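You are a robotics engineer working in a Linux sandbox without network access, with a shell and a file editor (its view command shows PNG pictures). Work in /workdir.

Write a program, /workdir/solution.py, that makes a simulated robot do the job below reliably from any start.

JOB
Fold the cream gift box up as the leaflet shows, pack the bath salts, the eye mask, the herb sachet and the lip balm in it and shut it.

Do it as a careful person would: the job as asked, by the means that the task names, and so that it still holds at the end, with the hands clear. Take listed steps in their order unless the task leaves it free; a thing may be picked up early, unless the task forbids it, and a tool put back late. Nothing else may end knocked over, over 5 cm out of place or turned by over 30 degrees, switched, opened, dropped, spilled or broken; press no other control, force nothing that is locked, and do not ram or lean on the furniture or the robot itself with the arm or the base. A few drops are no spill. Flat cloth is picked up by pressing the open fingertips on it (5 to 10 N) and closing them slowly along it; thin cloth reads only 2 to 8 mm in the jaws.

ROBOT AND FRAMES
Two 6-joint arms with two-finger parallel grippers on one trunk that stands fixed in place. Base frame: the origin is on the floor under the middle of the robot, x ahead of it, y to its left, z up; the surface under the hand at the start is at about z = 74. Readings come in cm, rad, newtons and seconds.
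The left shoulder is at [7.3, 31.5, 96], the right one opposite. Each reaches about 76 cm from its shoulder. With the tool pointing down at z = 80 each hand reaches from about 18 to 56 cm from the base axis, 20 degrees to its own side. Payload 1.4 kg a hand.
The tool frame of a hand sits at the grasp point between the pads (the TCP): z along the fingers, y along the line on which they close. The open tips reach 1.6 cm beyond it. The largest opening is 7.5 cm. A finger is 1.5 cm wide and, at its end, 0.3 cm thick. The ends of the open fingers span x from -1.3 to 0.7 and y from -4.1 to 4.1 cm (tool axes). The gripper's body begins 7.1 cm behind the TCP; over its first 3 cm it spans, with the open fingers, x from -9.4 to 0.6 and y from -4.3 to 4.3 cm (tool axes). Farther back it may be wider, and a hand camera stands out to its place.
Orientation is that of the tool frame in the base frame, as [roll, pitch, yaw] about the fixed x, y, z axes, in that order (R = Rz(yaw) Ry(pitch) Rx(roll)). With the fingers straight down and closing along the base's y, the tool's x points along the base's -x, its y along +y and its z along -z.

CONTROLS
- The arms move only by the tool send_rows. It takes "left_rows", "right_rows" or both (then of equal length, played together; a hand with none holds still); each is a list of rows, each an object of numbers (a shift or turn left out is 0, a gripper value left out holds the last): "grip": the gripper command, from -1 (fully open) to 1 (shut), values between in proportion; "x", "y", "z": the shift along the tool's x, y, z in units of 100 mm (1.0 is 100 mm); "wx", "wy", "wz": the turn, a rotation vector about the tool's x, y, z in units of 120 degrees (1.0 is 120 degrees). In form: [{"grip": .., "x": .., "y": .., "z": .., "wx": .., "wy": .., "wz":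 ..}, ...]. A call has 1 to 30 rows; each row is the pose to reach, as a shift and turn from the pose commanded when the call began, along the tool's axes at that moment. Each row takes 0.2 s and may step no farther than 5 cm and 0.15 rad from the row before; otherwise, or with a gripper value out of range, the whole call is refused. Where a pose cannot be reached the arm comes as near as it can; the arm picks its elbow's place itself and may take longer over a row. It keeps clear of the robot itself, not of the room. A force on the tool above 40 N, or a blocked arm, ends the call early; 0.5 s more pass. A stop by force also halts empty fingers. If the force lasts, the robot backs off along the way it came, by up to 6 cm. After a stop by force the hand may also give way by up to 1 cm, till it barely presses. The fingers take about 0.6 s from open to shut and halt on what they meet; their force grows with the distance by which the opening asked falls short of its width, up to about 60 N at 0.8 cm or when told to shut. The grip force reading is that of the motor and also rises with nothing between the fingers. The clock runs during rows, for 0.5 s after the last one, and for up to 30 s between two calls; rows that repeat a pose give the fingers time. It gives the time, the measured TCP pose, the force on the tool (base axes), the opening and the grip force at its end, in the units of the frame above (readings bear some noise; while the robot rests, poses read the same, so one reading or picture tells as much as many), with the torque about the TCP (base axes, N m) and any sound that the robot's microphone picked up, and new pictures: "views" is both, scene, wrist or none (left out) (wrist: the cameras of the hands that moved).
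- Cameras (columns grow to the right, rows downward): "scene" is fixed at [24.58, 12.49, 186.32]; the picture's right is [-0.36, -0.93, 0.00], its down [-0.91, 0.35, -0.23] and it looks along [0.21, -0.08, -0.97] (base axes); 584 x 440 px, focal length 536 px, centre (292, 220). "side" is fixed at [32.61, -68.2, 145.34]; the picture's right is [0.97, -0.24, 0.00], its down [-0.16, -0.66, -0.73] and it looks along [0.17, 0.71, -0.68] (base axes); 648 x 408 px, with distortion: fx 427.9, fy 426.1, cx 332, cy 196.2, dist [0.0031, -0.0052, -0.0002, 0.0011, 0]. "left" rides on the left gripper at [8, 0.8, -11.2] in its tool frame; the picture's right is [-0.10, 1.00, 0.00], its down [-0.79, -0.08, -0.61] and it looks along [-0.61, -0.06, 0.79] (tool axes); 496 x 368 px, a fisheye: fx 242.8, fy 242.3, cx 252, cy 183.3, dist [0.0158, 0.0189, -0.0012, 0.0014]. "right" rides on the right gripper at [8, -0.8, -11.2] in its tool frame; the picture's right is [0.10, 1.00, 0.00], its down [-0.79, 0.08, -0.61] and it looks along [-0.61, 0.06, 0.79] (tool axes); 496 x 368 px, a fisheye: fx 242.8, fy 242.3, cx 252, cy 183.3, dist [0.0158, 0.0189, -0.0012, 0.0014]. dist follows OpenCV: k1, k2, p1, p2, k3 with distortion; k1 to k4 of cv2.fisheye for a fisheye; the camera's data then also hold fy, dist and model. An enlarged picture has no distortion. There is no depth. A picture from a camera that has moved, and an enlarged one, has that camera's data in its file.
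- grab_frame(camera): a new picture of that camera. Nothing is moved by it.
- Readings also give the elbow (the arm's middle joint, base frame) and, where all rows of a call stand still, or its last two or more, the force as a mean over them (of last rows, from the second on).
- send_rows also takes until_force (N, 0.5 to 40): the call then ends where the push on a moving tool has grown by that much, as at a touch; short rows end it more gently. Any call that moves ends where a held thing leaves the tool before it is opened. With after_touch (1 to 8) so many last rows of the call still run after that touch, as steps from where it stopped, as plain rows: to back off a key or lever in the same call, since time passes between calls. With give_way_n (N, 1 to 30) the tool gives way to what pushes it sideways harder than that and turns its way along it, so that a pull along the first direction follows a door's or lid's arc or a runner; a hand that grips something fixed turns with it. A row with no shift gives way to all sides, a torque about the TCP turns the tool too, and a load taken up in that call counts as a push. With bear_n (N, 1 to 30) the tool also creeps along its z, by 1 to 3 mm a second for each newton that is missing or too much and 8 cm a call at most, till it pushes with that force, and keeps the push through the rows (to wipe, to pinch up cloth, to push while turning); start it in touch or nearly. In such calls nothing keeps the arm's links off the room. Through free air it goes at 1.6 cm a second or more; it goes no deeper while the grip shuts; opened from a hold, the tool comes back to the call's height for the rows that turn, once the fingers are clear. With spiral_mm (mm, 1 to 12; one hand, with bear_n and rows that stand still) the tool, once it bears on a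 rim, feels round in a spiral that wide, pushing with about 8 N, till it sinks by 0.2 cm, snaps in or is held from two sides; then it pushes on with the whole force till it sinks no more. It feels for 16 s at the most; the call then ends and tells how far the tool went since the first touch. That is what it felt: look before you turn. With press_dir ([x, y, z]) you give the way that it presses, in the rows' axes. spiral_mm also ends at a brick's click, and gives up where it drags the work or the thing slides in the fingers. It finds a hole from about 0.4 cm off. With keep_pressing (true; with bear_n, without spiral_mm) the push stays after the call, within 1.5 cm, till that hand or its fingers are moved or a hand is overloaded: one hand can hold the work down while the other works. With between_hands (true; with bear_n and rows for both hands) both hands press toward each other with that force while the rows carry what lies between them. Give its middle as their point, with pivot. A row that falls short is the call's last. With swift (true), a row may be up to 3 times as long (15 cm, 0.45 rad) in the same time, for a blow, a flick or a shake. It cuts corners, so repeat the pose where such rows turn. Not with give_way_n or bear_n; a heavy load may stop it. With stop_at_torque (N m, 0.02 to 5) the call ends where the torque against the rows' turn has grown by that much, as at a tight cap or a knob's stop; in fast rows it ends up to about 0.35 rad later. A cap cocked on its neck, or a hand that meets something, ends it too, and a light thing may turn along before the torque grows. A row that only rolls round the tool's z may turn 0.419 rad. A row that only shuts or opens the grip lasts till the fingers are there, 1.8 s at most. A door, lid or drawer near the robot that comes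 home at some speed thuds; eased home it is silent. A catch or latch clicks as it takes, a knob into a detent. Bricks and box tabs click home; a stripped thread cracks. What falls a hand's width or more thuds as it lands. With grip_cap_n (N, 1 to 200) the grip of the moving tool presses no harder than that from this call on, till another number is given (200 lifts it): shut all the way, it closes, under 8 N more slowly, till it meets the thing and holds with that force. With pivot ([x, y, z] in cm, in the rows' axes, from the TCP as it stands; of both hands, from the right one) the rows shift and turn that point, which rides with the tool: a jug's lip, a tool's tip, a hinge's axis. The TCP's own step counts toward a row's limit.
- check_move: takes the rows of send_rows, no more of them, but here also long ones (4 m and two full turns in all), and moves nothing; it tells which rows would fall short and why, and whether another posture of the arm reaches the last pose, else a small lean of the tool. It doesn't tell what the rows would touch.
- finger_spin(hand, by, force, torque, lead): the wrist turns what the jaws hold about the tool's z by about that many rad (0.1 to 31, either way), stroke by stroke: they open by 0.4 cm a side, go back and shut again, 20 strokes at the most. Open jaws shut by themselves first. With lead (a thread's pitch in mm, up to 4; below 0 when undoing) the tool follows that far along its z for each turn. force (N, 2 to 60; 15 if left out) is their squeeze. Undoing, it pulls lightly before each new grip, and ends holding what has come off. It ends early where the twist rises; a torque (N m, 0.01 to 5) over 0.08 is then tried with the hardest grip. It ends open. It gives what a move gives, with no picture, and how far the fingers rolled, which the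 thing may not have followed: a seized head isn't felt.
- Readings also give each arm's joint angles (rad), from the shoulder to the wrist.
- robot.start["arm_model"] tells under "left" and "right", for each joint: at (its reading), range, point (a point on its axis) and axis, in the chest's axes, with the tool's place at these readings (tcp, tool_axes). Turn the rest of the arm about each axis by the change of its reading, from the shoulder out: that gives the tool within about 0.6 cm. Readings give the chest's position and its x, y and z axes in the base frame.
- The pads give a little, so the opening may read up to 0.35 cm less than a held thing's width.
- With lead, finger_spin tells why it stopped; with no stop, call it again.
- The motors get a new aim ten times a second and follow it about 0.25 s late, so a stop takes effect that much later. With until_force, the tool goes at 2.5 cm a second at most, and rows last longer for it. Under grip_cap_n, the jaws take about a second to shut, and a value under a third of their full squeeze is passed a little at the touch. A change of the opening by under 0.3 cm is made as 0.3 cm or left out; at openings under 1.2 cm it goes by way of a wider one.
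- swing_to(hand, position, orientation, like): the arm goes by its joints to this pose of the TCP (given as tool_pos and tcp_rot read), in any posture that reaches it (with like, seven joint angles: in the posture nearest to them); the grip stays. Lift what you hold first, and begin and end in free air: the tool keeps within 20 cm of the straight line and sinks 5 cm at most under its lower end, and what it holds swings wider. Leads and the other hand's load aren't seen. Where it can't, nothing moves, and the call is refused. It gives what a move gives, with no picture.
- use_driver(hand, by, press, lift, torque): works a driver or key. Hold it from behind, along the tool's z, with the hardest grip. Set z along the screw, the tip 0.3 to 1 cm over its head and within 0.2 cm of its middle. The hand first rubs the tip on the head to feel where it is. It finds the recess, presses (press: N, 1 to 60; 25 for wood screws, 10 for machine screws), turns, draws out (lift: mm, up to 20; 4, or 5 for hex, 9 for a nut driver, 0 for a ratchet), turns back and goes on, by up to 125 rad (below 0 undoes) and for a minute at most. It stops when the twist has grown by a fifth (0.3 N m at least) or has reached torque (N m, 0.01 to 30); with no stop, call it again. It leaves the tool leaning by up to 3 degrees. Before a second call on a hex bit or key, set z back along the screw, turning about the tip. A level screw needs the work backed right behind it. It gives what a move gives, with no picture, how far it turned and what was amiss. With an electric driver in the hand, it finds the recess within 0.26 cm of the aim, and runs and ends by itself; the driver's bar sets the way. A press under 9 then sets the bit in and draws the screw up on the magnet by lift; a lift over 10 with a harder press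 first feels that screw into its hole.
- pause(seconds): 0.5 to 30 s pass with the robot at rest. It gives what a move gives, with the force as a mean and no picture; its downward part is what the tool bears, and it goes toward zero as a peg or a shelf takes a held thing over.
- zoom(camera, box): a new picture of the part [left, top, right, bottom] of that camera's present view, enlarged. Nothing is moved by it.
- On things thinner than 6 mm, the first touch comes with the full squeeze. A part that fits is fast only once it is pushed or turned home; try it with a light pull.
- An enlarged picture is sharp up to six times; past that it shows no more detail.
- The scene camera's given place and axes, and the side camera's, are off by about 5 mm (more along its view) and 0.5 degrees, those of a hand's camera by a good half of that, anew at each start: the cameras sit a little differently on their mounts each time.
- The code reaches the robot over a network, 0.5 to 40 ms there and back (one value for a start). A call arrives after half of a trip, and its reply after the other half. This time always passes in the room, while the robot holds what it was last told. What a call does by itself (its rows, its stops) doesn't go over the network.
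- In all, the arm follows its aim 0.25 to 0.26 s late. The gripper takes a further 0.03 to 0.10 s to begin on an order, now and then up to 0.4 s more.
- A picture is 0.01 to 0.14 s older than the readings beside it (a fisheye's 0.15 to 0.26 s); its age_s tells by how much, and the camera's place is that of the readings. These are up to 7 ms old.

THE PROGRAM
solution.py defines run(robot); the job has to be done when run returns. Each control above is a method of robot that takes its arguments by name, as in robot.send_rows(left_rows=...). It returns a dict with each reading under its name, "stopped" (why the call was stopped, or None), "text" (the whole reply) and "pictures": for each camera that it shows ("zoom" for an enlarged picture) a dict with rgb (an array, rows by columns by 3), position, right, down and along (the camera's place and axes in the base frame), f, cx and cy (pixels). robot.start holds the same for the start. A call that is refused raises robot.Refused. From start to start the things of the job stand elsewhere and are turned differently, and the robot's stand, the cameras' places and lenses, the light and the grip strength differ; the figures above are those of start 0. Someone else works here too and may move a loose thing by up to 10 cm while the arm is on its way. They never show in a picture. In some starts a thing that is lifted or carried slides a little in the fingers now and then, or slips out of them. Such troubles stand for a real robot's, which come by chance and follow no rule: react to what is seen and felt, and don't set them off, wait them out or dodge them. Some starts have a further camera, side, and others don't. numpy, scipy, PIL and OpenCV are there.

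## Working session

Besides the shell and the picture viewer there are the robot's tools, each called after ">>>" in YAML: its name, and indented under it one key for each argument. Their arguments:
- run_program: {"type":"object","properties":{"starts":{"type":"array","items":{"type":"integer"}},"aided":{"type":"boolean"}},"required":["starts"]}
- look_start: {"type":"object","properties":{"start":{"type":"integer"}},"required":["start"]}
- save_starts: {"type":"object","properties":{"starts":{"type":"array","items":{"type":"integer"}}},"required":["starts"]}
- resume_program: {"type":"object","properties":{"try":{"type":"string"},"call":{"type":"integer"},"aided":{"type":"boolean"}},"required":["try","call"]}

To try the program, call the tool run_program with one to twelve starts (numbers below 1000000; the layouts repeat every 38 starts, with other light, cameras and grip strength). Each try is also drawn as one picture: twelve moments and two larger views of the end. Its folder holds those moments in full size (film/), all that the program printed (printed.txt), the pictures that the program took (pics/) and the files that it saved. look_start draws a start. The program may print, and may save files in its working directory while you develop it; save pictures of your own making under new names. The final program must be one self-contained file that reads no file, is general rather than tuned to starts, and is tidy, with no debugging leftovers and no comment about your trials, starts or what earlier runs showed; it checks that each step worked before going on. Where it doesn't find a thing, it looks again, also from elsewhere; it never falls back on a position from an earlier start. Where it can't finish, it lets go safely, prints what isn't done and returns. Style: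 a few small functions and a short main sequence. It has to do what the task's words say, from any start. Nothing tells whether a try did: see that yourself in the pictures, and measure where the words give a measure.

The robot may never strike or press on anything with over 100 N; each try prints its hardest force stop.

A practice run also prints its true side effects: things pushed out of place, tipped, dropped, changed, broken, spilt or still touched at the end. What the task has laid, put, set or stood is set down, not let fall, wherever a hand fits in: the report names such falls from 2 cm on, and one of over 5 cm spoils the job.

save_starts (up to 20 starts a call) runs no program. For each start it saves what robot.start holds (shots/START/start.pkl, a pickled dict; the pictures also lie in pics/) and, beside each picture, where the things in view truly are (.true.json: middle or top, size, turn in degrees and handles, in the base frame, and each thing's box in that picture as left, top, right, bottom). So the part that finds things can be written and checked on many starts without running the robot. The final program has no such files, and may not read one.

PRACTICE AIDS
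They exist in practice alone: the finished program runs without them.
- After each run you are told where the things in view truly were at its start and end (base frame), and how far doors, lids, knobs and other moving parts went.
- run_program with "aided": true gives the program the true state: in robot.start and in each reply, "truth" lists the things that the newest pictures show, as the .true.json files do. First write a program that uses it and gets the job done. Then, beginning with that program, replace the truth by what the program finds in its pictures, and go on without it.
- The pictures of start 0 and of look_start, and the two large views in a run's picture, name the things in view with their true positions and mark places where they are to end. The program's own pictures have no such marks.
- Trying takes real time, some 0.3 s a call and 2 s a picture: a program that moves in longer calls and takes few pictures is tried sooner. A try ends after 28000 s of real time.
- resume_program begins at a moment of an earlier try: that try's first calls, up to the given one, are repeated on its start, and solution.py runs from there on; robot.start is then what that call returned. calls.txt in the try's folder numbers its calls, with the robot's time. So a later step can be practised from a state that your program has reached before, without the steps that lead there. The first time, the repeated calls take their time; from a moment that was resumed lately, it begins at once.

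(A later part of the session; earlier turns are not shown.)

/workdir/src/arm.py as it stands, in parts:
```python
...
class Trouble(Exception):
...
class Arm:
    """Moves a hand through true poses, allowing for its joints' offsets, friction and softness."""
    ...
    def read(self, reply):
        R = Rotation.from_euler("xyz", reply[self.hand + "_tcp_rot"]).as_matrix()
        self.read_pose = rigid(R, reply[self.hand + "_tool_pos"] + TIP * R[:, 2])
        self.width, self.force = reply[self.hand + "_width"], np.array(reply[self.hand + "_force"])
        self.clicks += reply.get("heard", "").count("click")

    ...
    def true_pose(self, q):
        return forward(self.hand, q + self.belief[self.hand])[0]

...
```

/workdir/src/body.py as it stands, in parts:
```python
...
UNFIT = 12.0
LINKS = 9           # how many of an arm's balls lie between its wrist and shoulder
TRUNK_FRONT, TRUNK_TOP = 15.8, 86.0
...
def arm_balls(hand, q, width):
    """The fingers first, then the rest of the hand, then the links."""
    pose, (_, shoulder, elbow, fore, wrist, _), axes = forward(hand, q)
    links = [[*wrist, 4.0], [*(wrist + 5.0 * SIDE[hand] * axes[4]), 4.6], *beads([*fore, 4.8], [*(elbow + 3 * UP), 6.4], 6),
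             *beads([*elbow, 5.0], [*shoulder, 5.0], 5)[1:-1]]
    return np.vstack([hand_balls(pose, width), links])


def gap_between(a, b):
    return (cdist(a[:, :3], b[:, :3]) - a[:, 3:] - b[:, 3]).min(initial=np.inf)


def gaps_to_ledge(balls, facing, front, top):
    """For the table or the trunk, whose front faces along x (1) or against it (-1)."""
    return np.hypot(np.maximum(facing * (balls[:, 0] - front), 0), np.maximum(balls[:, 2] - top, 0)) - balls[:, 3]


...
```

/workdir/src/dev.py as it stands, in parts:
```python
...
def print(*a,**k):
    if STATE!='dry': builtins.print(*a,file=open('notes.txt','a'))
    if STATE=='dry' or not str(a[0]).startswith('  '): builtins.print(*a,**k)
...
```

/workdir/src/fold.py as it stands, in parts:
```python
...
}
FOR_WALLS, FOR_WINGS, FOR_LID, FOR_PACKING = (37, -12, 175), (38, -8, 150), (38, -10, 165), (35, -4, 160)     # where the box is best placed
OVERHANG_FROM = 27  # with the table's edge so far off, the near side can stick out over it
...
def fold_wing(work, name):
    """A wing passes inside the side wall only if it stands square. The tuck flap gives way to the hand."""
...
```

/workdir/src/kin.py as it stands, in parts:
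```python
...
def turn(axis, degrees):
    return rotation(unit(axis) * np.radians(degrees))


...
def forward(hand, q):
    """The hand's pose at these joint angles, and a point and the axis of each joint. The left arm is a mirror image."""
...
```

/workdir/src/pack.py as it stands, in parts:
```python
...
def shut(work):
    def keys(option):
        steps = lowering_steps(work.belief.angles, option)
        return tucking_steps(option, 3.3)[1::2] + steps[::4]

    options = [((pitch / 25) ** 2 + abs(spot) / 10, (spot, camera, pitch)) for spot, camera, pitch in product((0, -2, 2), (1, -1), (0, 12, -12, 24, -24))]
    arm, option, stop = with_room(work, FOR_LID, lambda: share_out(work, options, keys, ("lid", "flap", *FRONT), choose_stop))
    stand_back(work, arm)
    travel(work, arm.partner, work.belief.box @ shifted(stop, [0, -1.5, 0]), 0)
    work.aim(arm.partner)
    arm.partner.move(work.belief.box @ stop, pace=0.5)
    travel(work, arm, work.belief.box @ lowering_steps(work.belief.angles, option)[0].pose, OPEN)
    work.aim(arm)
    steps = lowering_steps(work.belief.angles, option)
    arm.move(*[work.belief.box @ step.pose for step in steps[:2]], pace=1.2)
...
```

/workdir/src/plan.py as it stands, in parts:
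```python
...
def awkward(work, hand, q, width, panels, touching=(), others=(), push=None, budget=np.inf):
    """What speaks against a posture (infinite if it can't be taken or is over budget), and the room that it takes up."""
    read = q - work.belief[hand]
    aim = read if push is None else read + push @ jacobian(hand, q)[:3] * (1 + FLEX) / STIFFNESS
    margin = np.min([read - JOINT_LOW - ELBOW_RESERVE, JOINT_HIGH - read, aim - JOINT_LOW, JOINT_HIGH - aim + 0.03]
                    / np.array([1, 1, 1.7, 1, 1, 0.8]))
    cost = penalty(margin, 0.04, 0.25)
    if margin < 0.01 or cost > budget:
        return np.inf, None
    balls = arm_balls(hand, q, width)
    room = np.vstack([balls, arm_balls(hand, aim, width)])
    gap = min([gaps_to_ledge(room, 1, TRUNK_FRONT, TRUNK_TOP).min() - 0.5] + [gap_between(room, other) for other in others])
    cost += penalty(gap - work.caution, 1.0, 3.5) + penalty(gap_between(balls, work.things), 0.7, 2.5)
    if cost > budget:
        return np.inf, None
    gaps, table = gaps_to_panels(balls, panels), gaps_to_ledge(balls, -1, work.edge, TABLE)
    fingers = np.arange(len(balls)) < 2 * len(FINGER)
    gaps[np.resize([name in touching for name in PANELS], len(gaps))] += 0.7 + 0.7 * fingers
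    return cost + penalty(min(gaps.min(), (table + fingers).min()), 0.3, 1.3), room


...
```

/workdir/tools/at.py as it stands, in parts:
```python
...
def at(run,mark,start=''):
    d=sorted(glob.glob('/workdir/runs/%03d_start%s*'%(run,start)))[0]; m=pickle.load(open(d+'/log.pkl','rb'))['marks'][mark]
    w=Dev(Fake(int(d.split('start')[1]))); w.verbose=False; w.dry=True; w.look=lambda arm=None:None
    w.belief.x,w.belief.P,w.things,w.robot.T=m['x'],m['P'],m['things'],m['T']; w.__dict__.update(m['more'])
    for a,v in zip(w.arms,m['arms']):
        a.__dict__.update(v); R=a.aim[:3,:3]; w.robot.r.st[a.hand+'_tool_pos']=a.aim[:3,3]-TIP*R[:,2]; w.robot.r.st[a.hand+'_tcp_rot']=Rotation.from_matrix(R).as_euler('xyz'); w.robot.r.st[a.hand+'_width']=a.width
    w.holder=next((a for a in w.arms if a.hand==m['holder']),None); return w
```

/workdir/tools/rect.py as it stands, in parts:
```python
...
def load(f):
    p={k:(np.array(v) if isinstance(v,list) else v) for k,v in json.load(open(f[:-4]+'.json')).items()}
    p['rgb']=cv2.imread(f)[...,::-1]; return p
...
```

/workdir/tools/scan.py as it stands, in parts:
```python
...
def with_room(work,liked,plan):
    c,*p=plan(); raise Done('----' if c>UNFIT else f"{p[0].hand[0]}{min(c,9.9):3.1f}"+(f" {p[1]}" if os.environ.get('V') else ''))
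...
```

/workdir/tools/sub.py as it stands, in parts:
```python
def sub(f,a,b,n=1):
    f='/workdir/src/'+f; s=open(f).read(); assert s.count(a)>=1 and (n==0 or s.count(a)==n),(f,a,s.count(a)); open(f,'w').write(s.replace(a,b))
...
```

```bash
cd /workdir && cat src/dev.py src/m1.py src/edges.py tools/mk.py tools/at.py tools/scan.py tools/t6.py tools/dry.py tools/fake.py tools/lib.py tools/sub.py
```

```text
import pickle, base64, time, os
ONCE=False
np.set_printoptions(precision=2,suppress=True,linewidth=170)
SHORT={'right side':'side+','left side':'side-','right front ear':'front ear+','left front ear':'front ear-','right back ear':'back ear+','left back ear':'back ear-','front wall':'front','wall top':'top','inner wall':'inner','back wall':'back','lid':'lid','right lid wing':'wing+','left lid wing':'wing-','lid flap':'flap'}
import builtins
def print(*a,**k):
    if STATE!='dry': builtins.print(*a,file=open('notes.txt','a'))
    if STATE=='dry' or not str(a[0]).startswith('  '): builtins.print(*a,**k)
class Spy:
    def __init__(s,robot): s.r=robot; s.start=robot.start; s.T={}; s.n=0; s.log=[]; s.Refused=robot.Refused; s.clock=0; s.note(robot.start)
    def note(s,r):
        s.now={t['name']:t for t in r.get('truth',[])}; s.T.update(s.now); s.clock=r.get('clock',s.clock); s.last=r
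        if 'cream gift box lid' in s.now and 'cream gift box back wall' not in s.now and 'cream gift box back wall' in s.T:
            b=s.T['cream gift box']; p=turn(UP,-b['yaw'])@(np.array(s.now['cream gift box lid']['pivot'])-b['centre']); s.T['cream gift box back wall']=dict(s.T['cream gift box back wall'],now=np.degrees(np.arctan2(p[2]-.05,p[1]-7.91)))
        for k,v in r.items():
            if any(w in k for w in('sound','heard','micro','click','thud','out of reach')) or k=='stopped' and v: print('  !!',s.n,k,v)
        if re.search('click|thud|crack',r.get('text','')): print('  !! text',s.n,[l for l in r['text'].split('\n') if re.search('click|thud|crack',l)])
        s.log.append({'n':s.n,**{k:v for k,v in r.items() if k not in('pictures','text')}})
    def __getattr__(s,name):
        def f(**kw):
            r=getattr(s.r,name)(**kw); s.n+=1; s.note(r); return r
        return f
    def angles(s,T=None): return {SHORT[n[15:]]:t['now'] for n,t in (T or s.now).items() if 'now' in t and n[15:] in SHORT}
def brief(d): return ' '.join(f"{k.replace(' ear','E').replace('front','f').replace('back','b').replace('side','s')}={v:.0f}" for k,v in d.items() if abs(v)>.5)
def true_edge(start):
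    t=next(t for t in start['truth'] if t['name']=='cream gift box'); return EDGES[min(EDGES,key=lambda k:np.hypot(k[0]-t['centre'][0],k[1]-t['centre'][1]))]
class Dev(Work):
    verbose=True; dry=False
    def __init__(s,robot):
        Work.__init__(s,Spy(robot)); s.views=[]; s.marks={}; s.t0=time.time()
        s.cams={k:{a:b for a,b in v.items() if a!='rgb'}|{'shape':v['rgb'].shape} for k,v in robot.start.get('pictures',{}).items()}
        if STATE and STATE!='dry':
            d=pickle.loads(base64.b64decode(STATE)); s.belief.x,s.belief.P,s.things,s.cams,s.robot.n,s.robot.T=d['x'],d['P'],d['things'],d['cams'],d['n'],d['T']
            for a,v in zip(s.arms,d['arms']): a.__dict__.update(v)
            s.__dict__.update(d.get('more',{})); s.holder=next((a for a in s.arms if a.hand==d['holder']),None)
    def mark(s,name):
        s.marks[name]=dict(holder=s.holder and s.holder.hand,x=s.belief.x.copy(),P=s.belief.P.copy(),things=s.things,cams=s.cams,n=s.robot.n,T=dict(s.robot.T),arms=[{k:v for k,v in a.__dict__.items() if k not in('robot','belief','partner')} for a in s.arms],
            more={k:v for k,v in s.__dict__.items() if k in('edge','gifts','board','leaflet','packed','latched')})
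        t=s.robot.T.get('cream gift box',{})
        print(f'== {name} call {s.robot.n} t={s.robot.clock:.0f} real {time.time()-s.t0:.0f} box',t.get('centre'),t.get('yaw'),t.get('tilt'),brief(s.robot.angles(s.robot.T)))
    def save(s): pickle.dump(dict(log=s.robot.log,marks=s.marks,views=s.views,joints=JOINTS),open('log.pkl','wb'))
    def zoom(s,cam='scene',c=(0,3,2),half=15):
        pic=s.cams[cam]; P=carry(s.belief.box,c)
        u=pixels(pic,carry(inverse(camera_pose(pic)),P)); k=half*pic['f']/np.linalg.norm(P-pic['position']); H,W=pic['shape'][:2]
        return s.robot.zoom(camera=cam,box=[int(v) for v in (max(0,u[0]-k*W/H),max(0,u[1]-k),min(W,u[0]+k*W/H),min(H,u[1]+k))])['pictures']['zoom']
    def sync(s):
        t=s.robot.T['cream gift box']; y=np.radians(t['yaw']); y+=2*np.pi*round((s.belief['box'][3]-y)/2/np.pi)
        s.belief.assume('box',[*t['centre'][:2],74,y],[.05,.05,.02,.007])
        for k,v in s.robot.angles(s.robot.T).items(): s.belief.assume(k,v,.3)
    def keep(s,pic,arm=None):
        s.views.append(dict(pic=pic,hand=arm and arm.hand,x=s.belief.x.copy(),P=s.belief.P.copy(),n=s.robot.n,T=dict(s.robot.T),arms=[{k:v for k,v in a.__dict__.items() if k not in('robot','belief','partner')} for a in s.arms]))
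    def look(s,arm=None):
        if arm: s.keep(s.robot.grab_frame(camera=arm.hand)['pictures'][arm.hand],arm)
        s.keep(s.zoom(c=(0,5,2),half=21)); s.sync()
    def aim(s,arm):
        if s.dry: return 1
        p=arm.pose; v=s.view(arm); s.keep(v.pic,arm); s.sync(); share=fit_box(v); print(f'  aim {share:.2f}',s.belief.box[:3,:3].T@(arm.pose-p)[:3,3]); return share
    def true_gift(s,name): t=s.robot.T[name]; return np.array([*t['centre'],np.radians(t['yaw'])])
    def see_gift(s,name,arm):
        if s.dry: s.robot.r.thing=GIFTS[name].size[1]; return 0
        s.keep(s.robot.grab_frame(camera=arm.hand)['pictures'][arm.hand],arm); old=s.gifts[name]; s.gifts[name]=s.true_gift(name); return np.linalg.norm((old-s.gifts[name])[:2])
    def see_in_hand(s,name,arm,held):
        if not s.dry: print('  in hand',(inverse(placed(s.true_gift(name)))@arm.pose)[:3,3],'planned',held[:3,3],arm.width)
        return held
    def find_gifts(s): s.gifts={n:s.true_gift(n) for n in GIFTS}
    def report(s):
        s.look()
        for n in GIFTS: print(' ',n,carry(inverse(s.belief.box),s.true_gift(n)[:3]),round(np.degrees(s.true_gift(n)[3]-s.belief['box'][3])),s.robot.T[n]['tilt'])
    def local(s,a): return carry(inverse(s.belief.box),a.pose[:3,3])
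    def note(s,arm,step,force):
        if s.verbose:
            A=s.robot.angles(); print('  ',s.robot.n,' '.join(f"{v:.0f}>{A.get(k,np.nan):.0f}" for k,v in step.angles.items()),*([f"| s {A.get('side+',np.nan):.0f} {A.get('side-',np.nan):.0f} e {A.get('front ear+',np.nan):.0f} {A.get('front ear-',np.nan):.0f} w {arm.width}"] if 'inner' in step.angles else []),s.local(arm),'lack',s.belief.box[:3,:3].T@arm.lack,'F',force.round(1))
    def calibrate(s,a):
        sg=SIDE[a.hand]
        for k,(v,R) in enumerate((((0,0,14),lean(sg*140,15,sg*160)),((-4,-sg*2,7),lean(sg*120,35,sg*120)),((5,-sg*2,7),lean(sg*70,20,sg*70)))):
            T=rigid(R,carry(s.belief.box,v))
            if joint_margin(a.hand,T)<.08: print('skip',k); continue
            travel(s,a,T,7.5 if k==0 else 0); a.follow([a.wanted],hold=2)
            view=s.view(a); s.keep(view.pic,a); fit_fingertips(view); fit_box(view)
        print(a.hand,(s.belief[a.hand]*1000).round(0),s.belief[a.hand+' camera'][:3]); park(s,a)
    def true_board(s):
        g=np.array([s.robot.T[n]['centre'] for n in('bath salts','eye mask','lip balm','herb sachet')]); a=unit((g[3]-g[0])*[1,1,0]); c=g.mean(0)*[1,1,0]
        s.things=np.array([[*(c+y*a+x*cross(UP,a)+75.2*UP),2.0] for x in(-4.5,-1.5,1.5,4.5) for y in np.arange(-13,13.1,2.6)])
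    def begin(s):
        s.sync(); s.true_board(); s.edge=true_edge(s.robot.start)
        for a in s.arms: park(s,a)
        for a in s.arms: s.calibrate(a)
        s.zoom(); s.sync()
_share=share_out
def share_out(*a):
    t=time.time(); c,*p=_share(*a)
    if c<UNFIT: print(f'  plan {c:.1f} at',a[0].belief['box'][[0,1,3]]*[1,1,57.3],p[0].hand,p[1],'pin',*(['stay'] if p[2] is None else [p[2][:2,3],(-p[2][:3,2]).round(2),p[2][:3,0].round(1)]),f'{time.time()-t:.1f}s')
    return c,*p
_slide=slide
def slide(work,place):
    r=_slide(work,place); print('  slid',r,place*[1,1,1,57.3],work.belief['box']*[1,1,1,57.3]); return r
def steps_run(robot,todo):
    w=Dev(robot); names=[n for n,_ in todo]
    try:
        for name,f in todo[names.index(FROM)+1 if FROM else 0:]:
            (f(w) if os.environ.get('X') or ONCE else persist(w,f)); w.mark(name)
            if name==UNTIL: break
    except Trouble as e: print('TROUBLE',e); w.mark('trouble')
    finally: w.save()
def explain(work,hand,q,width,others=()):
    B=arm_balls(hand,q,width); g=gaps_to_panels(B,work.panels({})); k=np.unravel_index(g.argmin(),g.shape)
    return f"margin {np.minimum(q-JOINT_LOW,JOINT_HIGH-q)} panel {list(PANELS)[k[0]]} ball {k[1]} {g.min():.1f} table {(B[:,2]-B[:,3]-TABLE).min():.1f} things {gap_between(B,work.things):.1f} trunk {gaps_to_ledge(B[:-LINKS],1,TRUNK_FRONT,TRUNK_TOP).min():.1f} other {[round(gap_between(B[:-4],o),1) for o in others]}"
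_travel=travel
def travel(work,arm,pose,*a):
    try: _travel(work,arm,pose,*a)
    except Trouble as e:
        if 'clear way' in str(e):
            for T in(arm.goal,pose): print('   ',T[:3,3],explain(work,arm.hand,joints_for(arm.hand,T),arm.width,[bulk(arm.partner)]))
        raise

_play=Arm.play; JOINTS=[]
def play(a,steps,**o):
    before=joints_for(a.hand,a.read_pose); _play(a,steps,**o)
    JOINTS.append((a.robot.n,a.hand,before,joints_for(a.hand,a.read_pose),joints_for(a.hand,a.aim),a.wanted,a.lead,a.push,a.force))
Arm.play=play
EDGES={(47.1, -4.6): 29.6, (46.4, -1.6): 24.6, (36.0, -15.1): 23.8, (48.0, -33.9): 28.6, (52.8, -7.5): 32.8, (42.6, -17.1): 23.8, (40.0, -19.8): 23.4, (51.0, -16.0): 29.2, (29.3, -6.5): 13.6, (49.5, -14.8): 26.4, (42.8, -19.5): 14.4, (33.0, -10.9): 18.2, (45.4, -19.2): 29.4, (43.2, -8.8): 29.6, (35.9, -18.1): 19.8, (41.4, -5.6): 14.2, (45.7, -14.6): 34.0, (38.4, -18.6): 24.2, (46.5, -20.7): 34.0, (48.1, -12.8): 27.8, (42.8, -7.9): 26.8, (43.5, -28.6): 27.2, (43.4, -2.5): 27.8, (53.4, -23.9): 33.8, (53.6, -25.0): 38.4, (38.9, -16.5): 19.0, (51.0, -20.1): 33.6, (35.2, -18.2): 19.6, (47.2, -3.9): 28.8, (35.6, -18.7): 22.2, (47.5, -8.5): 24.8, (52.5, -17.9): 29.0, (41.0, -9.7): 24.4, (45.6, -23.3): 29.0, (43.6, -20.2): 23.6, (42.0, -22.7): 23.8, (46.5, -4.2): 33.4, (34.3, -6.1): 19.6}
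SIDES=('side+','side-')
TODO=([('begin',Dev.begin)]+[('side-',lambda w:fold_flap(w,'side-',side_steps,raise_side,lambda a:a['side-']>72,True)),('side+',fold_sides)]
      +[(n.replace(' ',''),lambda w,n=n:fold_ear(w,n)) for n in('back ear+','back ear-','front ear-','front ear+')]
      +[('again',lambda w:[fold_ear(w,n) for n in('front ear+','front ear-')]),('tipfront',lambda w:tip_floor(w,'front',SIDES)),('up',lambda w:fold_flap(w,'front',front_steps,raise_front,lambda a:a['front']>38,False)),('crease',crease_front),('front',roll_front),('trouble',lambda w:0),('tipback',lambda w:tip_floor(w,'back',SIDES)),
        ('back',raise_back)]
      +[(n,lambda w,n=n:fold_wing(w,n)) for n in('wing+','wing-')]+[('flap',fold_tuck),('pack',lambda w:(w.find_gifts(),pack(w),w.report())),('shut',shut)])
GOAL=(42,-14,165)
def run(robot): steps_run(robot,TODO)
ONCE=True; ATTEMPTS=2
EDGES={(47.1, -4.6): 29.6, (46.4, -1.6): 24.6, (36.0, -15.1): 23.8, (48.0, -33.9): 28.6, (52.8, -7.5): 32.8, (42.6, -17.1): 23.8, (40.0, -19.8): 23.4, (51.0, -16.0): 29.2, (29.3, -6.5): 13.6, (49.5, -14.8): 26.4, (42.8, -19.5): 14.4, (33.0, -10.9): 18.2, (45.4, -19.2): 29.4, (43.2, -8.8): 29.6, (35.9, -18.1): 19.8, (41.4, -5.6): 14.2, (45.7, -14.6): 34.0, (38.4, -18.6): 24.2, (46.5, -20.7): 34.0, (48.1, -12.8): 27.8, (42.8, -7.9): 26.8, (43.5, -28.6): 27.2, (43.4, -2.5): 27.8, (53.4, -23.9): 33.8, (53.6, -25.0): 38.4, (38.9, -16.5): 19.0, (51.0, -20.1): 33.6, (35.2, -18.2): 19.6, (47.2, -3.9): 28.8, (35.6, -18.7): 22.2, (47.5, -8.5): 24.8, (52.5, -17.9): 29.0, (41.0, -9.7): 24.4, (45.6, -23.3): 29.0, (43.6, -20.2): 23.6, (42.0, -22.7): 23.8, (46.5, -4.2): 33.4, (34.3, -6.1): 19.6}
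"""mk.py main.py [until] [run from]"""
import sys,glob,pickle,base64,py_compile,os
mods=os.environ.get('MODS','kin model cam est arm body plan fold place pack').split()
a=sys.argv[1:]+[None]*4
src=''.join(open(f'/workdir/src/{m}.py').read() for m in mods)+open('/workdir/src/dev.py').read()+'\n'+open('/workdir/src/'+a[0]).read()
state=None
if a[2]:
    r=a[2].split(':'); d=sorted(glob.glob('/workdir/runs/%03d_'%int(r[0])+('start'+r[1] if r[1:] else '*')))[0]; m=pickle.load(open(d+'/log.pkl','rb'))['marks'][a[3]]
    state=base64.b64encode(pickle.dumps(m)); print(os.path.basename(d),'call',m['n'])
open('/workdir/solution.py','w').write(src+f'\nUNTIL={a[1]!r}\nFROM={a[3]!r}\nSTATE={state!r}\n'); py_compile.compile('/workdir/solution.py',doraise=True)
"""at(run, mark): a dry Work in the state of a mark"""
exec(open('/workdir/tools/dry.py').read())
def at(run,mark,start=''):
    d=sorted(glob.glob('/workdir/runs/%03d_start%s*'%(run,start)))[0]; m=pickle.load(open(d+'/log.pkl','rb'))['marks'][mark]
    w=Dev(Fake(int(d.split('start')[1]))); w.verbose=False; w.dry=True; w.look=lambda arm=None:None
    w.belief.x,w.belief.P,w.things,w.robot.T=m['x'],m['P'],m['things'],m['T']; w.__dict__.update(m['more'])
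    for a,v in zip(w.arms,m['arms']):
        a.__dict__.update(v); R=a.aim[:3,:3]; w.robot.r.st[a.hand+'_tool_pos']=a.aim[:3,3]-TIP*R[:,2]; w.robot.r.st[a.hand+'_tcp_rot']=Rotation.from_matrix(R).as_euler('xyz'); w.robot.r.st[a.hand+'_width']=a.width
    w.holder=next((a for a in w.arms if a.hand==m['holder']),None); return w
"""S='steps' scan.py 'xs' 'ys' 'yaws' : planner cost of steps"""
exec(open('/workdir/tools/dry.py').read())
exec(open('/workdir/src/m1.py').read())
from multiprocessing import Pool
class Done(Exception): pass
AFTER={'side-':{'side-':80},'side+':{'side+':80},'backear+':{'back ear+':84},'backear-':{'back ear-':84},'frontear-':{'front ear-':84},'frontear+':{'front ear+':84},'tipfront':{'front':17},'up':{'front':45,'top':2,'inner':2},'crease':{'inner':68},
 'front':{'front':90,'top':80,'inner':100,'front ear+':90,'front ear-':90,'side+':88,'side-':88},'tipback':{'back':12},'back':{'back':40,'lid':22,'flap':9},'wing+':{'wing+':89,'flap':0},'wing-':{'wing-':89},'flap':{'back':20,'lid':18,'flap':78}}
share_out=_share
def with_room(work,liked,plan):
    c,*p=plan(); raise Done('----' if c>UNFIT else f"{p[0].hand[0]}{min(c,9.9):3.1f}"+(f" {p[1]}" if os.environ.get('V') else ''))
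def one(pose):
    w=Dev(Fake(37)); w.dry=True; w.belief.assume('box',[*pose[:2],74,np.radians(pose[2])],.1); out=[]
    for n,f in TODO[1:]:
        if n in os.environ.get('S',n).split():
            try: f(w)
            except Done as e: out.append(str(e))
            except Trouble as e: out.append('----')
        for k,v in AFTER.get(n,{}).items(): w.belief.assume(k,v,1)
    return ' '.join(out)
if __name__=='__main__':
    xs,ys,yaws=[[float(v) for v in a.split()] for a in sys.argv[1:4]]; pool=Pool(2)
    print(os.environ.get('S'),'yaws',yaws)
    for x,y in product(xs,ys): print(f'{x:3.0f} {y:4.0f} ',' | '.join(pool.map(one,[(x,y,a) for a in yaws],1)),flush=True)
"""t6.py START... : dry run of the whole job with an ideal robot and ideal outcomes"""
exec(open('/workdir/tools/dry.py').read())
exec(open('/workdir/src/m1.py').read())
from multiprocessing import Pool
import io,contextlib
def wrap(f,result):
    def g(work,arm,*a):
        f(work,arm,*a)
        for k,v in result(a[-1]).items(): work.belief.assume(k,v,1)
    return g
crept=lambda steps:{k:max(0,rest_after(v)) for k,v in steps[-1].angles.items()}
prise,raise_side,raise_back=(wrap(f,crept) for f in(prise,raise_side,raise_back))
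twist=wrap(twist,lambda s:s[-1].angles if s[0].base=='floor' else {s[0].base:17}); roll_over=wrap(roll_over,lambda s:{**s[-1].angles,'front ear+':90,'front ear-':90,'side+':88,'side-':88})
def one(s):
  with contextlib.redirect_stdout(io.StringIO()) as o:
    w=Dev(Fake(int(s))); w.verbose=False; w.dry=True; w.look=lambda arm=None:None; w.sync(); w.true_board(); w.edge=true_edge(w.robot.start); t=time.time()
    print('START',s,w.belief['box'][[0,1,3]]*[1,1,57.3],'edge',w.edge)
    for a in w.arms: park(w,a)
    for n,f in TODO[1:]:
        try: print(n); f(w)
        except Trouble as e: print('TROUBLE',n,e); break
    print('END',w.robot.n,round(w.robot.clock),round(time.time()-t))
  L=o.getvalue().split('\n')
  return '\n'.join(L) if os.environ.get('V') else ' '.join(l if l[:3] in('STA','TRO','END') else L[k-1:][0][:0]+'\n     '+next(x for x in L[k::-1] if x[:1]!=' ')+l for k,l in enumerate(L) if l[:3] in('STA','TRO','END') or 'slid' in l)
if __name__=='__main__':
    for r in Pool(2).imap(one,sys.argv[1:]): print(r,flush=True)
import os,sys,json,pickle,glob
sys.path.insert(0,'/workdir/tools')
from fake import Fake
from mont import mont
for _f in os.environ.get('MODS','kin model cam est arm body plan fold place pack').split()+['dev']:
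    exec(compile(open(f'/workdir/src/{_f}.py').read(),f'/workdir/src/{_f}.py','exec'),globals())
STATE='dry'
Arm.q=property(lambda s: s.wanted if hasattr(s,'wanted') else joints_for(s.hand,s.read_pose))
"""dry run of solution.py with an ideal robot: fake.py START"""
import sys,json,pickle,numpy as np,copy
from scipy.spatial.transform import Rotation as Ro
class Fake:
    Refused=RuntimeError
    def __init__(s,start):
        s.start=pickle.load(open(f'/workdir/shots/{start}/start.pkl','rb')); s.truth=json.load(open(f'/workdir/shots/{start}/pics/000_scene.true.json'))['things']
        s.start['truth']=s.truth; s.st={k:v for k,v in s.start.items() if k not in('pictures','text')}
    def send_rows(s,**kw):
        n=0
        for h in('left','right'):
            if h+'_rows' in kw:
                n=len(kw[h+'_rows']); assert n<=30
                r=kw[h+'_rows'][-1]; R=Ro.from_euler('xyz',s.st[h+'_tcp_rot'])
                s.st[h+'_tool_pos']=np.array(s.st[h+'_tool_pos'])+R.apply([r['x']*10,r['y']*10,r['z']*10])
                s.st[h+'_tcp_rot']=(R*Ro.from_rotvec(np.radians(120)*np.array([r['wx'],r['wy'],r['wz']]))).as_euler('xyz')
                if 'grip' in r: s.st[h+'_width']=getattr(s,'thing',3.3) if 'grip_cap_n' in kw else (1-r['grip'])*3.75
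        s.st['clock']+=.2*n+.5
        return dict(s.st,stopped=None)
    def pause(s,seconds): s.st['clock']+=seconds; return dict(s.st,stopped=None)
    def grab_frame(s,camera): return dict(s.start)
    def zoom(s,camera,box): return dict(s.st,pictures={'zoom':s.start['pictures'][camera]})
import sys,json,glob,pickle,os
sys.path.insert(0,'/workdir/tools')
from mont import mont
for _f in os.environ.get('MODS','kin model cam est arm').split():
    exec(open(f'/workdir/src/{_f}.py').read())
np.set_printoptions(precision=2,suppress=True,linewidth=170)
def load(f):
    p={k:(np.array(v) if isinstance(v,list) else v) for k,v in json.load(open(f[:-4]+'.json')).items()}
    p['rgb']=np.ascontiguousarray(cv2.imread(f)[...,::-1]); return p
def truthT(T):
    if isinstance(T,list): T={t['name']:t for t in T}
    t=T['cream gift box']; return rigid(turn(UP,t['yaw']),[*t['centre'][:2],74.0])

class FakeRobot:
    def __init__(s,start): s.start=start
def sub(f,a,b,n=1):
    f='/workdir/src/'+f; s=open(f).read(); assert s.count(a)>=1 and (n==0 or s.count(a)==n),(f,a,s.count(a)); open(f,'w').write(s.replace(a,b))
def redef(f,name,text):
    """replace a top-level def/class (or append)"""
    import re
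    f='/workdir/src/'+f; s=open(f).read(); m=re.search(r'^(def|class) %s\b.*?(?=^\S|\Z)'%name,s,re.S|re.M)
    new=text.strip('\n')+'\n\n\n' if text.strip() else ''
    s=s[:m.start()]+new+s[m.end():] if m else s.rstrip('\n')+'\n\n\n'+new
    open(f,'w').write(s.rstrip('\n')+'\n')
```

```bash
cd /workdir && export OMP_NUM_THREADS=1 OPENBLAS_NUM_THREADS=1 && python3 - <<'E'
import sys; sys.path.insert(0,'tools')
from sub import *
sub('fold.py',"FOR_WALLS, FOR_WINGS, FOR_LID, FOR_PACKING = (37, -12, 175), (38, -8, 150), (38, -10, 165), (35, -4, 160)     # where the box is best placed",
"# Where the box is best placed for each part of the work: x, y and its turn.\nFOR_WALLS, FOR_WINGS, FOR_LID = (37, -12, 175), (42, -9, 140), (38, -10, 165)\nFOR_PACKING, FOR_SHUTTING = (35, -4, 160), (38, -17, 185)")
sub('pack.py',"with_room(work, FOR_LID,","with_room(work, FOR_SHUTTING,")
E
python3 tools/mk.py m1.py shut 72 tipback
```

```text
072_start37 call 399
```

>>> resume_program:
  try: "072_start37"
  call: 399
  aided: true

```text
start 37: the program ran to its end; ended at 767 s after 22 calls; force stops 0; side effects: gift box is still touched; picture: runs/079_start37/film.png
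truly, at the start (base frame, cm): cream gift box middle [34.3, -6.1, 74.1], turned 176.0 degrees; bath salts middle [38.8, 39.3, 76.2], turned -179.0 degrees; cream gift box inside top [34.3, -6.3, 74.3], turned 176.0 degrees; eye mask middle [38.2, 31.7, 76.1], turned 176.0 degrees; herb sachet middle [37.7, 16.5, 76.1], turned 175.0 degrees; lip balm middle [38.3, 24.1, 76.2], turned -178.0 degrees; gift board middle [38.4, 27.9, 74.6], turned 178.0 degrees; cream gift box right side middle [23.3, -5.3, 74.1], turned to 0.0 degrees (shut 90.0, open 0.0); cream gift box right front ear middle [24.0, 5.1, 74.1], turned to -0.0 degrees (shut 90.0, open 0.0); cream gift box front wall middle [35.1, 4.2, 74.1], turned to -0.0 degrees (shut 90.0, open 0.0); cream gift box right back ear middle [22.5, -15.6, 74.1], turned to 0.0 degrees (shut 90.0, open 0.0); cream gift box wall top middle [35.3, 7.0, 74.1], turned to -0.0 degrees (shut 90.0, open 0.0); cream gift box back wall middle [33.6, -16.5, 74.1], turned to -0.0 degrees (shut 90.0, open 0.0); cream gift box inner wall middle [35.5, 9.7, 74.1], turned to 0.0 degrees (shut 90.0, open 0.0); cream gift box left side middle [45.4, -6.9, 74.1], turned to 0.0 degrees (shut 90.0, open 0.0); cream gift box left front ear middle [46.2, 3.6, 74.1], turned to -0.0 degrees (shut 90.0, open 0.0)
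truly, at the end (base frame, cm): cream gift box middle [37.3, -8.0, 74.1], turned 175.0 degrees; bath salts middle [38.8, 39.3, 76.2], turned -179.0 degrees; cream gift box inside top [37.3, -8.2, 74.3], turned 175.0 degrees; eye mask middle [38.2, 31.7, 76.1], turned 176.0 degrees; herb sachet middle [37.7, 16.5, 76.1], turned 175.0 degrees; lip balm middle [38.3, 24.1, 76.2], turned -178.0 degrees; cream gift box inner wall middle [38.0, -0.8, 76.8], turned to 101.6 degrees (shut 90.0, open 0.0); cream gift box front wall middle [38.0, -0.1, 76.6], turned to 89.6 degrees (shut 90.0, open 0.0); cream gift box right side middle [28.7, -7.3, 76.6], turned to 88.6 degrees (shut 90.0, open 0.0); cream gift box wall top middle [38.0, -0.4, 79.1], turned to 77.4 degrees (shut 90.0, open 0.0); cream gift box right back ear middle [30.7, -15.3, 76.7], turned to 83.8 degrees (shut 90.0, open 0.0); cream gift box right lid wing middle [26.0, -22.6, 83.8], turned to 1.2 degrees (shut 90.0, open 0.0); cream gift box left side middle [46.0, -8.8, 76.6], turned to 88.5 degrees (shut 90.0, open 0.0); cream gift box lid flap middle [35.7, -27.6, 91.9], turned to 8.6 degrees (shut 90.0, open 0.0); cream gift box back wall middle [36.5, -17.9, 75.6], turned to 36.0 degrees (shut 90.0, open 0.0); cream gift box left back ear middle [42.6, -16.4, 76.7], turned to 83.6 degrees (shut 90.0, open 0.0)
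truly, parts that move: cream gift box right side turns from 90 (shut) to 0 (open) degrees: 0 at the start, 0 to 88.6 on the way, 88.6 at the end; cream gift box right front ear turns from 90 (shut) to 0 (open) degrees: -0 at the start, -0 to 89.6 on the way, 89.6 at the end; cream gift box front wall turns from 90 (shut) to 0 (open) degrees: -0 at the start, -0 to 89.6 on the way, 89.6 at the end; cream gift box right back ear turns from 90 (shut) to 0 (open) degrees: 0 at the start, 0 to 88.5 on the way, 83.8 at the end; cream gift box wall top turns from 90 (shut) to 0 (open) degrees: -0 at the start, -0 to 77.4 on the way, 77.4 at the end; cream gift box back wall turns from 90 (shut) to 0 (open) degrees: -0 at the start, -0 to 77.1 on the way, 36 at the end; cream gift box inner wall turns from 90 (shut) to 0 (open) degrees: 0 at the start, 0 to 101.6 on the way, 101.6 at the end; cream gift box left side turns from 90 (shut) to 0 (open) degrees: 0 at the start, 0 to 88.5 on the way, 88.5 at the end
== back call 418 t=757 real 64 box [37.3, -8.0, 74.1] 175.0 0 s+=89 fE+=90 f=90 bE+=84 top=77 b=36 inner=102 s-=88 fE-=90 flap=8 wing+=1 lid=25 bE-=84
TROUBLE a move was stopped: row 8 (row 8: the arm would meet the robot's body; short by 0.5 cm and 0.0 rad)
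== trouble call 421 t=768 real 77 box [37.3, -8.0, 74.1] 175.0 0 s+=89 fE+=90 f=90 bE+=84 top=77 b=36 inner=102 s-=88 fE-=90 flap=9 wing+=1 lid=25 bE-=84
```

```bash
cd /workdir && cat runs/079_start37/notes.txt; tail -8 runs/079_start37/calls.txt | cut -c1-300
```

```text
  plan 1.2 at [ 37.3   -8.   175.01] right (1, 30, -3, -15) pin [ 3.  -2.5] [-0.01 -0.37  0.93] [-0.7 -0.6 -0.3] 5.4s
  aim 0.85 [-0.19  0.09  0.24]
   409 12>nan -0>2 30>28 [-2.14 28.16  5.43] lack [-0.33  0.17 -0.32] F [0. 0. 0.]
   411 22>nan 66>60 12>16 [-2.5  13.35 18.54] lack [ 0.03 -0.64 -0.28] F [0. 0. 0.]
   413 88>77 18>29 0>3 [-2.5  4.8 20.7] lack [ 0.04 -1.21  0.02] F [0. 0. 0.]
== back call 418 t=757 real 64 box [37.3, -8.0, 74.1] 175.0 0 s+=89 fE+=90 f=90 bE+=84 top=77 b=36 inner=102 s-=88 fE-=90 flap=8 wing+=1 lid=25 bE-=84
  plan 0.5 at [ 37.3   -8.   175.01] right (30, 27) pin stay 0.2s
  !! 420 right hand out of reach, approached as far as the arm can row 8 (row 8: the arm would meet the robot's body; short by 0.5 cm and 0.0 rad)
TROUBLE a move was stopped: row 8 (row 8: the arm would meet the robot's body; short by 0.5 cm and 0.0 rad)
== trouble call 421 t=768 real 77 box [37.3, -8.0, 74.1] 175.0 0 s+=89 fE+=90 f=90 bE+=84 top=77 b=36 inner=102 s-=88 fE-=90 flap=9 wing+=1 lid=25 bE-=84
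414 754.8 s send_rows
415 755.9 s send_rows
416 757.1 s send_rows
417 757.1 s grab_frame
418 757.1 s zoom
419 764.1 s send_rows
420 766.7 s send_rows
421 767.5 s swing_to
```

View /workdir/runs/079_start37/film.png

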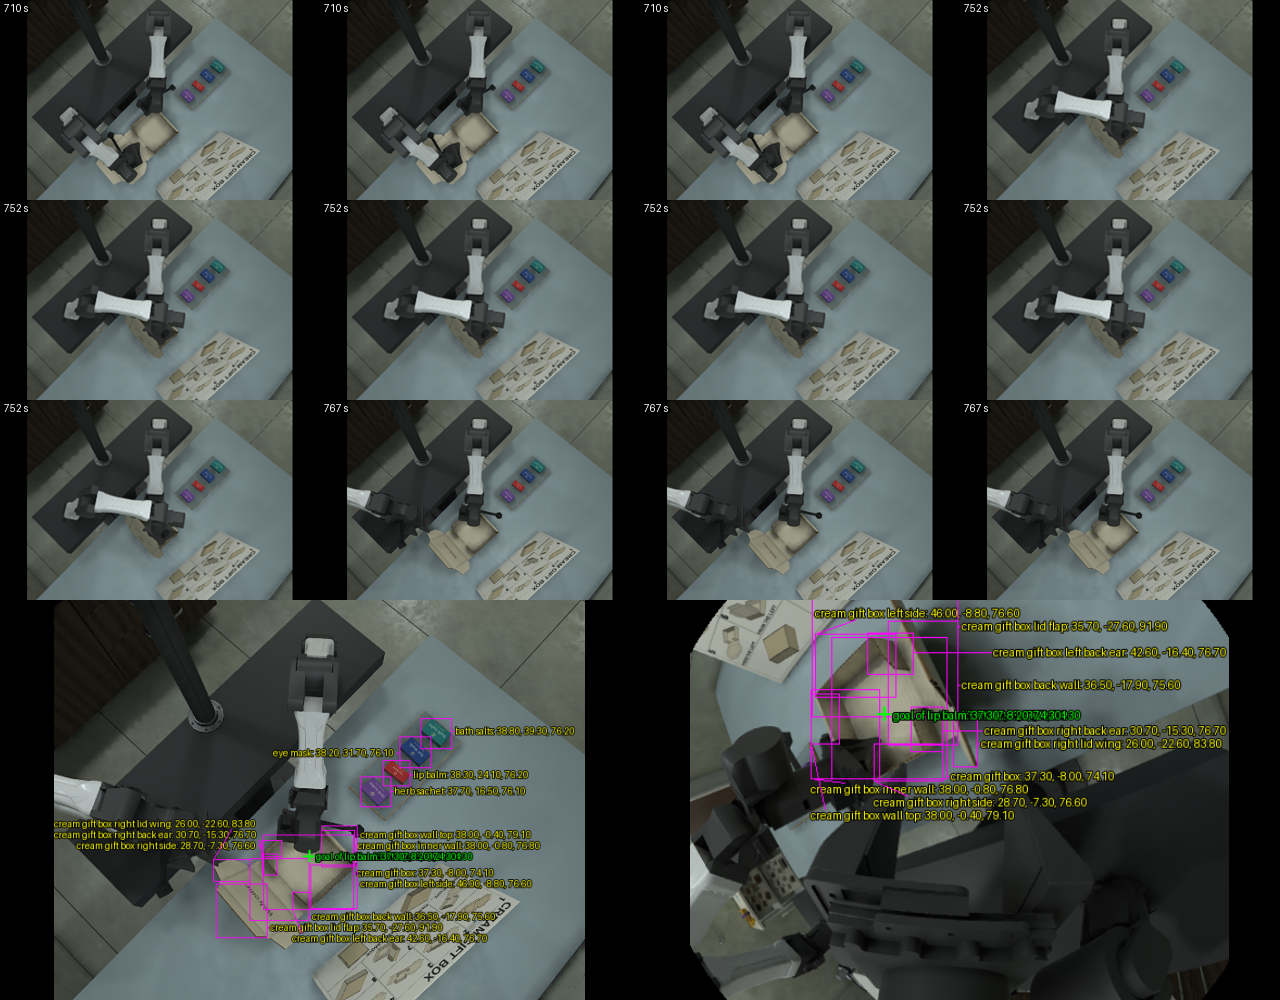

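```bash
cd /workdir && export OMP_NUM_THREADS=1 OPENBLAS_NUM_THREADS=1 && cat > /tmp/a.py <<'E'
exec(open('/workdir/tools/at.py').read())
d=pickle.load(open('runs/079_start37/log.pkl','rb'))
for j in d['joints'][-3:]: print(j[:6])
w=at(79,'trouble'); a=w.arms[1]; print(a.pose, a.q); B=arm_balls('right',a.q,a.width); print(B[-14:])
w=at(79,'back'); a=w.arms[1]
_f=Arm.follow
def follow(s,path,*k,**kw):
    for q in path[::2]: T=s.true_pose(q); print(q,T[:3,3],T[:3,2],T[:3,0])
    raise Trouble('x')
Arm.follow=follow
try: fold_wing(w,'wing+')
except Trouble: pass
E
python3 /tmp/a.py; grep -l "meet the robot" runs/*/notes.txt runs/*/printed.txt | head -20; ls runs/079_start37/film
```

```text
(414, 'right', array([0.63, 0.54, 1.23, 1.35, 2.02, 0.6 ]), array([0.01, 0.09, 1.91, 0.83, 1.39, 0.1 ]), array([0.01, 0.07, 1.92, 0.83, 1.38, 0.09]), array([0.01, 0.09, 1.91, 0.84, 1.39, 0.09]))
(415, 'right', array([0.01, 0.09, 1.91, 0.83, 1.39, 0.1 ]), array([0.01, 0.09, 1.91, 0.83, 1.39, 0.09]), array([0.01, 0.07, 1.92, 0.83, 1.38, 0.09]), array([0.01, 0.09, 1.91, 0.84, 1.39, 0.09]))
(416, 'right', array([0.01, 0.09, 1.91, 0.83, 1.39, 0.09]), array([-0.01,  0.03,  1.82,  0.99,  1.39,  0.07]), array([-0.02,  0.02,  1.81,  1.  ,  1.38,  0.06]), array([-0.02,  0.04,  1.82,  0.99,  1.39,  0.07]))
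[[  0.7   -0.57   0.42  23.7 ]
 [ -0.69  -0.7    0.19 -25.63]
 [  0.19  -0.42  -0.89  93.07]
 [  0.     0.     0.     1.  ]] [ 0.55 -1.    2.63  1.02  1.65 -1.95]
[[ 20.62 -29.63 105.65   1.2 ]
 [ 22.4  -31.25 106.34   1.2 ]
 [ 24.48 -33.3  107.44   2.2 ]
 [ 12.95 -25.79 108.37   4.  ]
 [ 16.72 -23.5  110.73   4.6 ]
 [  9.96 -27.6  114.89   4.8 ]
 [  5.72 -30.17 114.58   5.12]
 [  1.48 -32.74 114.26   5.44]
 [ -2.77 -35.32 113.95   5.76]
 [ -7.01 -37.89 113.64   6.08]
 [-11.25 -40.46 113.33   6.4 ]
 [ -6.51 -37.59 106.74   5.  ]
 [ -1.77 -34.71 103.16   5.  ]
 [  2.97 -31.84  99.58   5.  ]]
  plan 0.5 at [ 37.3   -8.   175.01] right (30, 27) pin stay 0.2s
[-0.02  0.04  1.76  1.05  1.39  0.07] [ 37.02 -26.87  97.47] [ 0.28  0.21 -0.94] [-0.96  0.15 -0.25]
[-0.02  0.05  1.63  1.17  1.39  0.07] [ 37.02 -26.87 100.47] [ 0.28  0.21 -0.94] [-0.96  0.15 -0.25]
[ 0.02 -0.    1.62  1.22  1.4  -0.06] [ 35.53 -26.62 101.98] [ 0.28  0.2  -0.94] [-0.96 -0.   -0.29]
[ 0.09 -0.13  1.74  1.21  1.43 -0.31] [ 32.81 -26.39 101.83] [ 0.29  0.19 -0.94] [-0.89 -0.31 -0.34]
[ 0.16 -0.25  1.85  1.2   1.47 -0.56] [ 30.49 -26.42 101.49] [ 0.31  0.18 -0.93] [-0.73 -0.59 -0.35]
[ 0.23 -0.38  1.96  1.18  1.5  -0.82] [ 28.57 -26.57 100.97] [ 0.32  0.18 -0.93] [-0.5  -0.81 -0.32]
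[ 0.3  -0.5   2.08  1.17  1.53 -1.07] [ 27.02 -26.69 100.26] [ 0.34  0.17 -0.93] [-0.22 -0.94 -0.26]
[ 0.36 -0.63  2.19  1.16  1.56 -1.32] [ 25.8  -26.68  99.37] [ 0.36  0.17 -0.92] [ 0.08 -0.98 -0.15]
[ 0.43 -0.75  2.31  1.15  1.6  -1.57] [ 24.82 -26.47  98.29] [ 0.38  0.17 -0.91] [ 0.36 -0.93 -0.03]
[ 0.5  -0.88  2.42  1.14  1.63 -1.83] [ 24.   -26.01  96.99] [ 0.4   0.18 -0.9 ] [ 0.61 -0.79  0.11]
[ 0.54 -0.96  2.56  1.07  1.64 -1.95] [ 23.62 -25.68  94.25] [ 0.41  0.19 -0.89] [ 0.7  -0.69  0.18]
[ 0.54 -1.    2.73  0.94  1.64 -1.95] [ 23.62 -25.68  90.25] [ 0.41  0.19 -0.89] [ 0.7  -0.69  0.18]
runs/047_start37/notes.txt
runs/048_start37/notes.txt
runs/073_start37/notes.txt
runs/079_start37/notes.txt
runs/036_start2/printed.txt
runs/047_start37/printed.txt
runs/048_start37/printed.txt
runs/079_start37/printed.txt
00_710s.png
01_710s.png
02_710s.png
03_752s.png
04_752s.png
05_752s.png
06_752s.png
07_752s.png
08_752s.png
09_767s.png
10_767s.png
11_767s.png
```

```bash
cd /workdir && export OMP_NUM_THREADS=1 OPENBLAS_NUM_THREADS=1 && grep -h "meet the robot" runs/0{47,48,73}*/notes.txt | cut -c1-200; cat > /tmp/a.py <<'E'
exec(open('/workdir/tools/at.py').read())
res=[]
for f in sorted(glob.glob('runs/0[4-9]*/log.pkl')):
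    d=pickle.load(open(f,'rb'))
    for j in d.get('joints',[]):
        for tag,q in (('read',j[3]),('aim',j[4])):
            B=arm_balls(j[1],q,3); sh=forward(j[1],q)[1][1]
            g=np.linalg.norm(B[:-LINKS,:3]-sh,axis=1)-B[:-LINKS,3]
            res.append((g.min(),f,j[0],j[1],tag,g.argmin(),q))
res.sort(key=lambda r:r[0])
for r in res[:12]: print(r)
for q in ([0.54,-0.96,2.56,1.07,1.64,-1.95],[0.55,-1,2.63,1.02,1.65,-1.95],[0.54,-1,2.73,.94,1.64,-1.95]):
    B=arm_balls('right',np.array(q),3); sh=forward('right',np.array(q))[1][1]
    g=np.linalg.norm(B[:-LINKS,:3]-sh,axis=1)-B[:-LINKS,3]; print(g.min(),g.argmin(),len(B),B[g.argmin()], gaps_to_ledge(B,1,TRUNK_FRONT,TRUNK_TOP).min())
E
python3 /tmp/a.py
```

```text
TROUBLE a move was stopped: row 25 (row 25: the arm would meet the robot's body; short by 0.5 cm and 0.0 rad)
TROUBLE a move was stopped: row 27 (row 27: the arm would meet the robot's body; short by 0.6 cm and 0.0 rad)
  !! 475 right hand out of reach, approached as far as the arm can row 4 (row 4: the arm would meet the robot's body; short by 1.0 cm and 0.0 rad)
(np.float64(4.894781119988833), 'runs/073_start37/log.pkl', 471, 'right', 'aim', np.int64(45), array([ 0.13, -0.93,  2.91,  0.64,  1.  , -1.83]))
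(np.float64(5.00520546783763), 'runs/073_start37/log.pkl', 474, 'right', 'aim', np.int64(45), array([ 0.13, -0.89,  2.91,  0.64,  1.  , -1.82]))
(np.float64(5.016832611411228), 'runs/073_start37/log.pkl', 472, 'right', 'read', np.int64(45), array([ 0.12, -0.89,  2.91,  0.65,  0.98, -1.84]))
(np.float64(5.115725935819498), 'runs/073_start37/log.pkl', 471, 'right', 'read', np.int64(45), array([ 0.13, -0.92,  2.91,  0.64,  1.  , -1.83]))
(np.float64(5.154310346274521), 'runs/073_start37/log.pkl', 473, 'right', 'read', np.int64(45), array([ 0.12, -0.92,  2.9 ,  0.65,  0.99, -1.84]))
(np.float64(5.184729793379443), 'runs/073_start37/log.pkl', 469, 'right', 'aim', np.int64(45), array([ 0.1 , -0.87,  2.9 ,  0.64,  0.96, -1.88]))
(np.float64(5.189398021502361), 'runs/073_start37/log.pkl', 472, 'right', 'aim', np.int64(45), array([ 0.12, -0.89,  2.9 ,  0.66,  0.98, -1.84]))
(np.float64(5.197939617681831), 'runs/073_start37/log.pkl', 474, 'right', 'read', np.int64(45), array([ 0.12, -0.9 ,  2.9 ,  0.65,  0.99, -1.83]))
(np.float64(5.25283636086934), 'runs/073_start37/log.pkl', 476, 'right', 'aim', np.int64(45), array([ 0.28, -0.78,  2.98,  0.36,  1.07, -1.68]))
(np.float64(5.2686986040601), 'runs/073_start37/log.pkl', 476, 'right', 'read', np.int64(45), array([ 0.28, -0.78,  2.98,  0.36,  1.07, -1.68]))
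(np.float64(5.363419912472526), 'runs/073_start37/log.pkl', 473, 'right', 'aim', np.int64(45), array([ 0.13, -0.93,  2.89,  0.66,  1.  , -1.83]))
(np.float64(5.376545070447941), 'runs/073_start37/log.pkl', 469, 'right', 'read', np.int64(45), array([ 0.1 , -0.88,  2.89,  0.64,  0.97, -1.88]))
6.551552226428845 38 56 [ 13.   -24.19 100.54   1.9 ] 8.785231908078217
5.7095118173259 38 56 [ 12.89 -24.25  98.99   1.9 ] 8.565995218729725
5.132017731583312 38 56 [ 12.91 -24.25  96.42   1.9 ] 6.216725402381
```

```bash
cd /workdir && export OMP_NUM_THREADS=1 OPENBLAS_NUM_THREADS=1 && python3 - <<'E'
import sys; sys.path.insert(0,'tools')
from sub import *
sub('body.py',"[*shoulder, 5.0], 5)[1:-1]]","[*shoulder, 5.0], 5)[1:]]")
sub('body.py',"LINKS = 9           # how many of an arm's balls lie between its wrist and shoulder","LINKS = 10          # how many of an arm's balls lie behind its wrist")
sub('body.py','"""The fingers first, then the rest of the hand, then the links."""','"""The fingers first, then the rest of the hand, then the links up to the shoulder."""')
sub('plan.py',"""    gap = min([gaps_to_ledge(room, 1, TRUNK_FRONT, TRUNK_TOP).min() - 0.5] + [gap_between(room, other) for other in others])
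""","""    gap = min(gaps_to_ledge(room, 1, TRUNK_FRONT, TRUNK_TOP).min() - 0.5, gap_between(balls[:-LINKS], balls[-1:]),
              *(gap_between(room, other) for other in others))
""")
E
S='wing+ wing-' python3 tools/scan.py '37 42' '-8' '140 160 175';  python3 tools/mk.py m1.py shut 79 back
```

```text
wing+ wing- yaws [140.0, 160.0, 175.0]
 37   -8  ---- r0.1 | ---- r9.3 | r2.3 ----
 42   -8  r0.9 r0.3 | r0.9 ---- | r2.1 ----
079_start37 call 418
```

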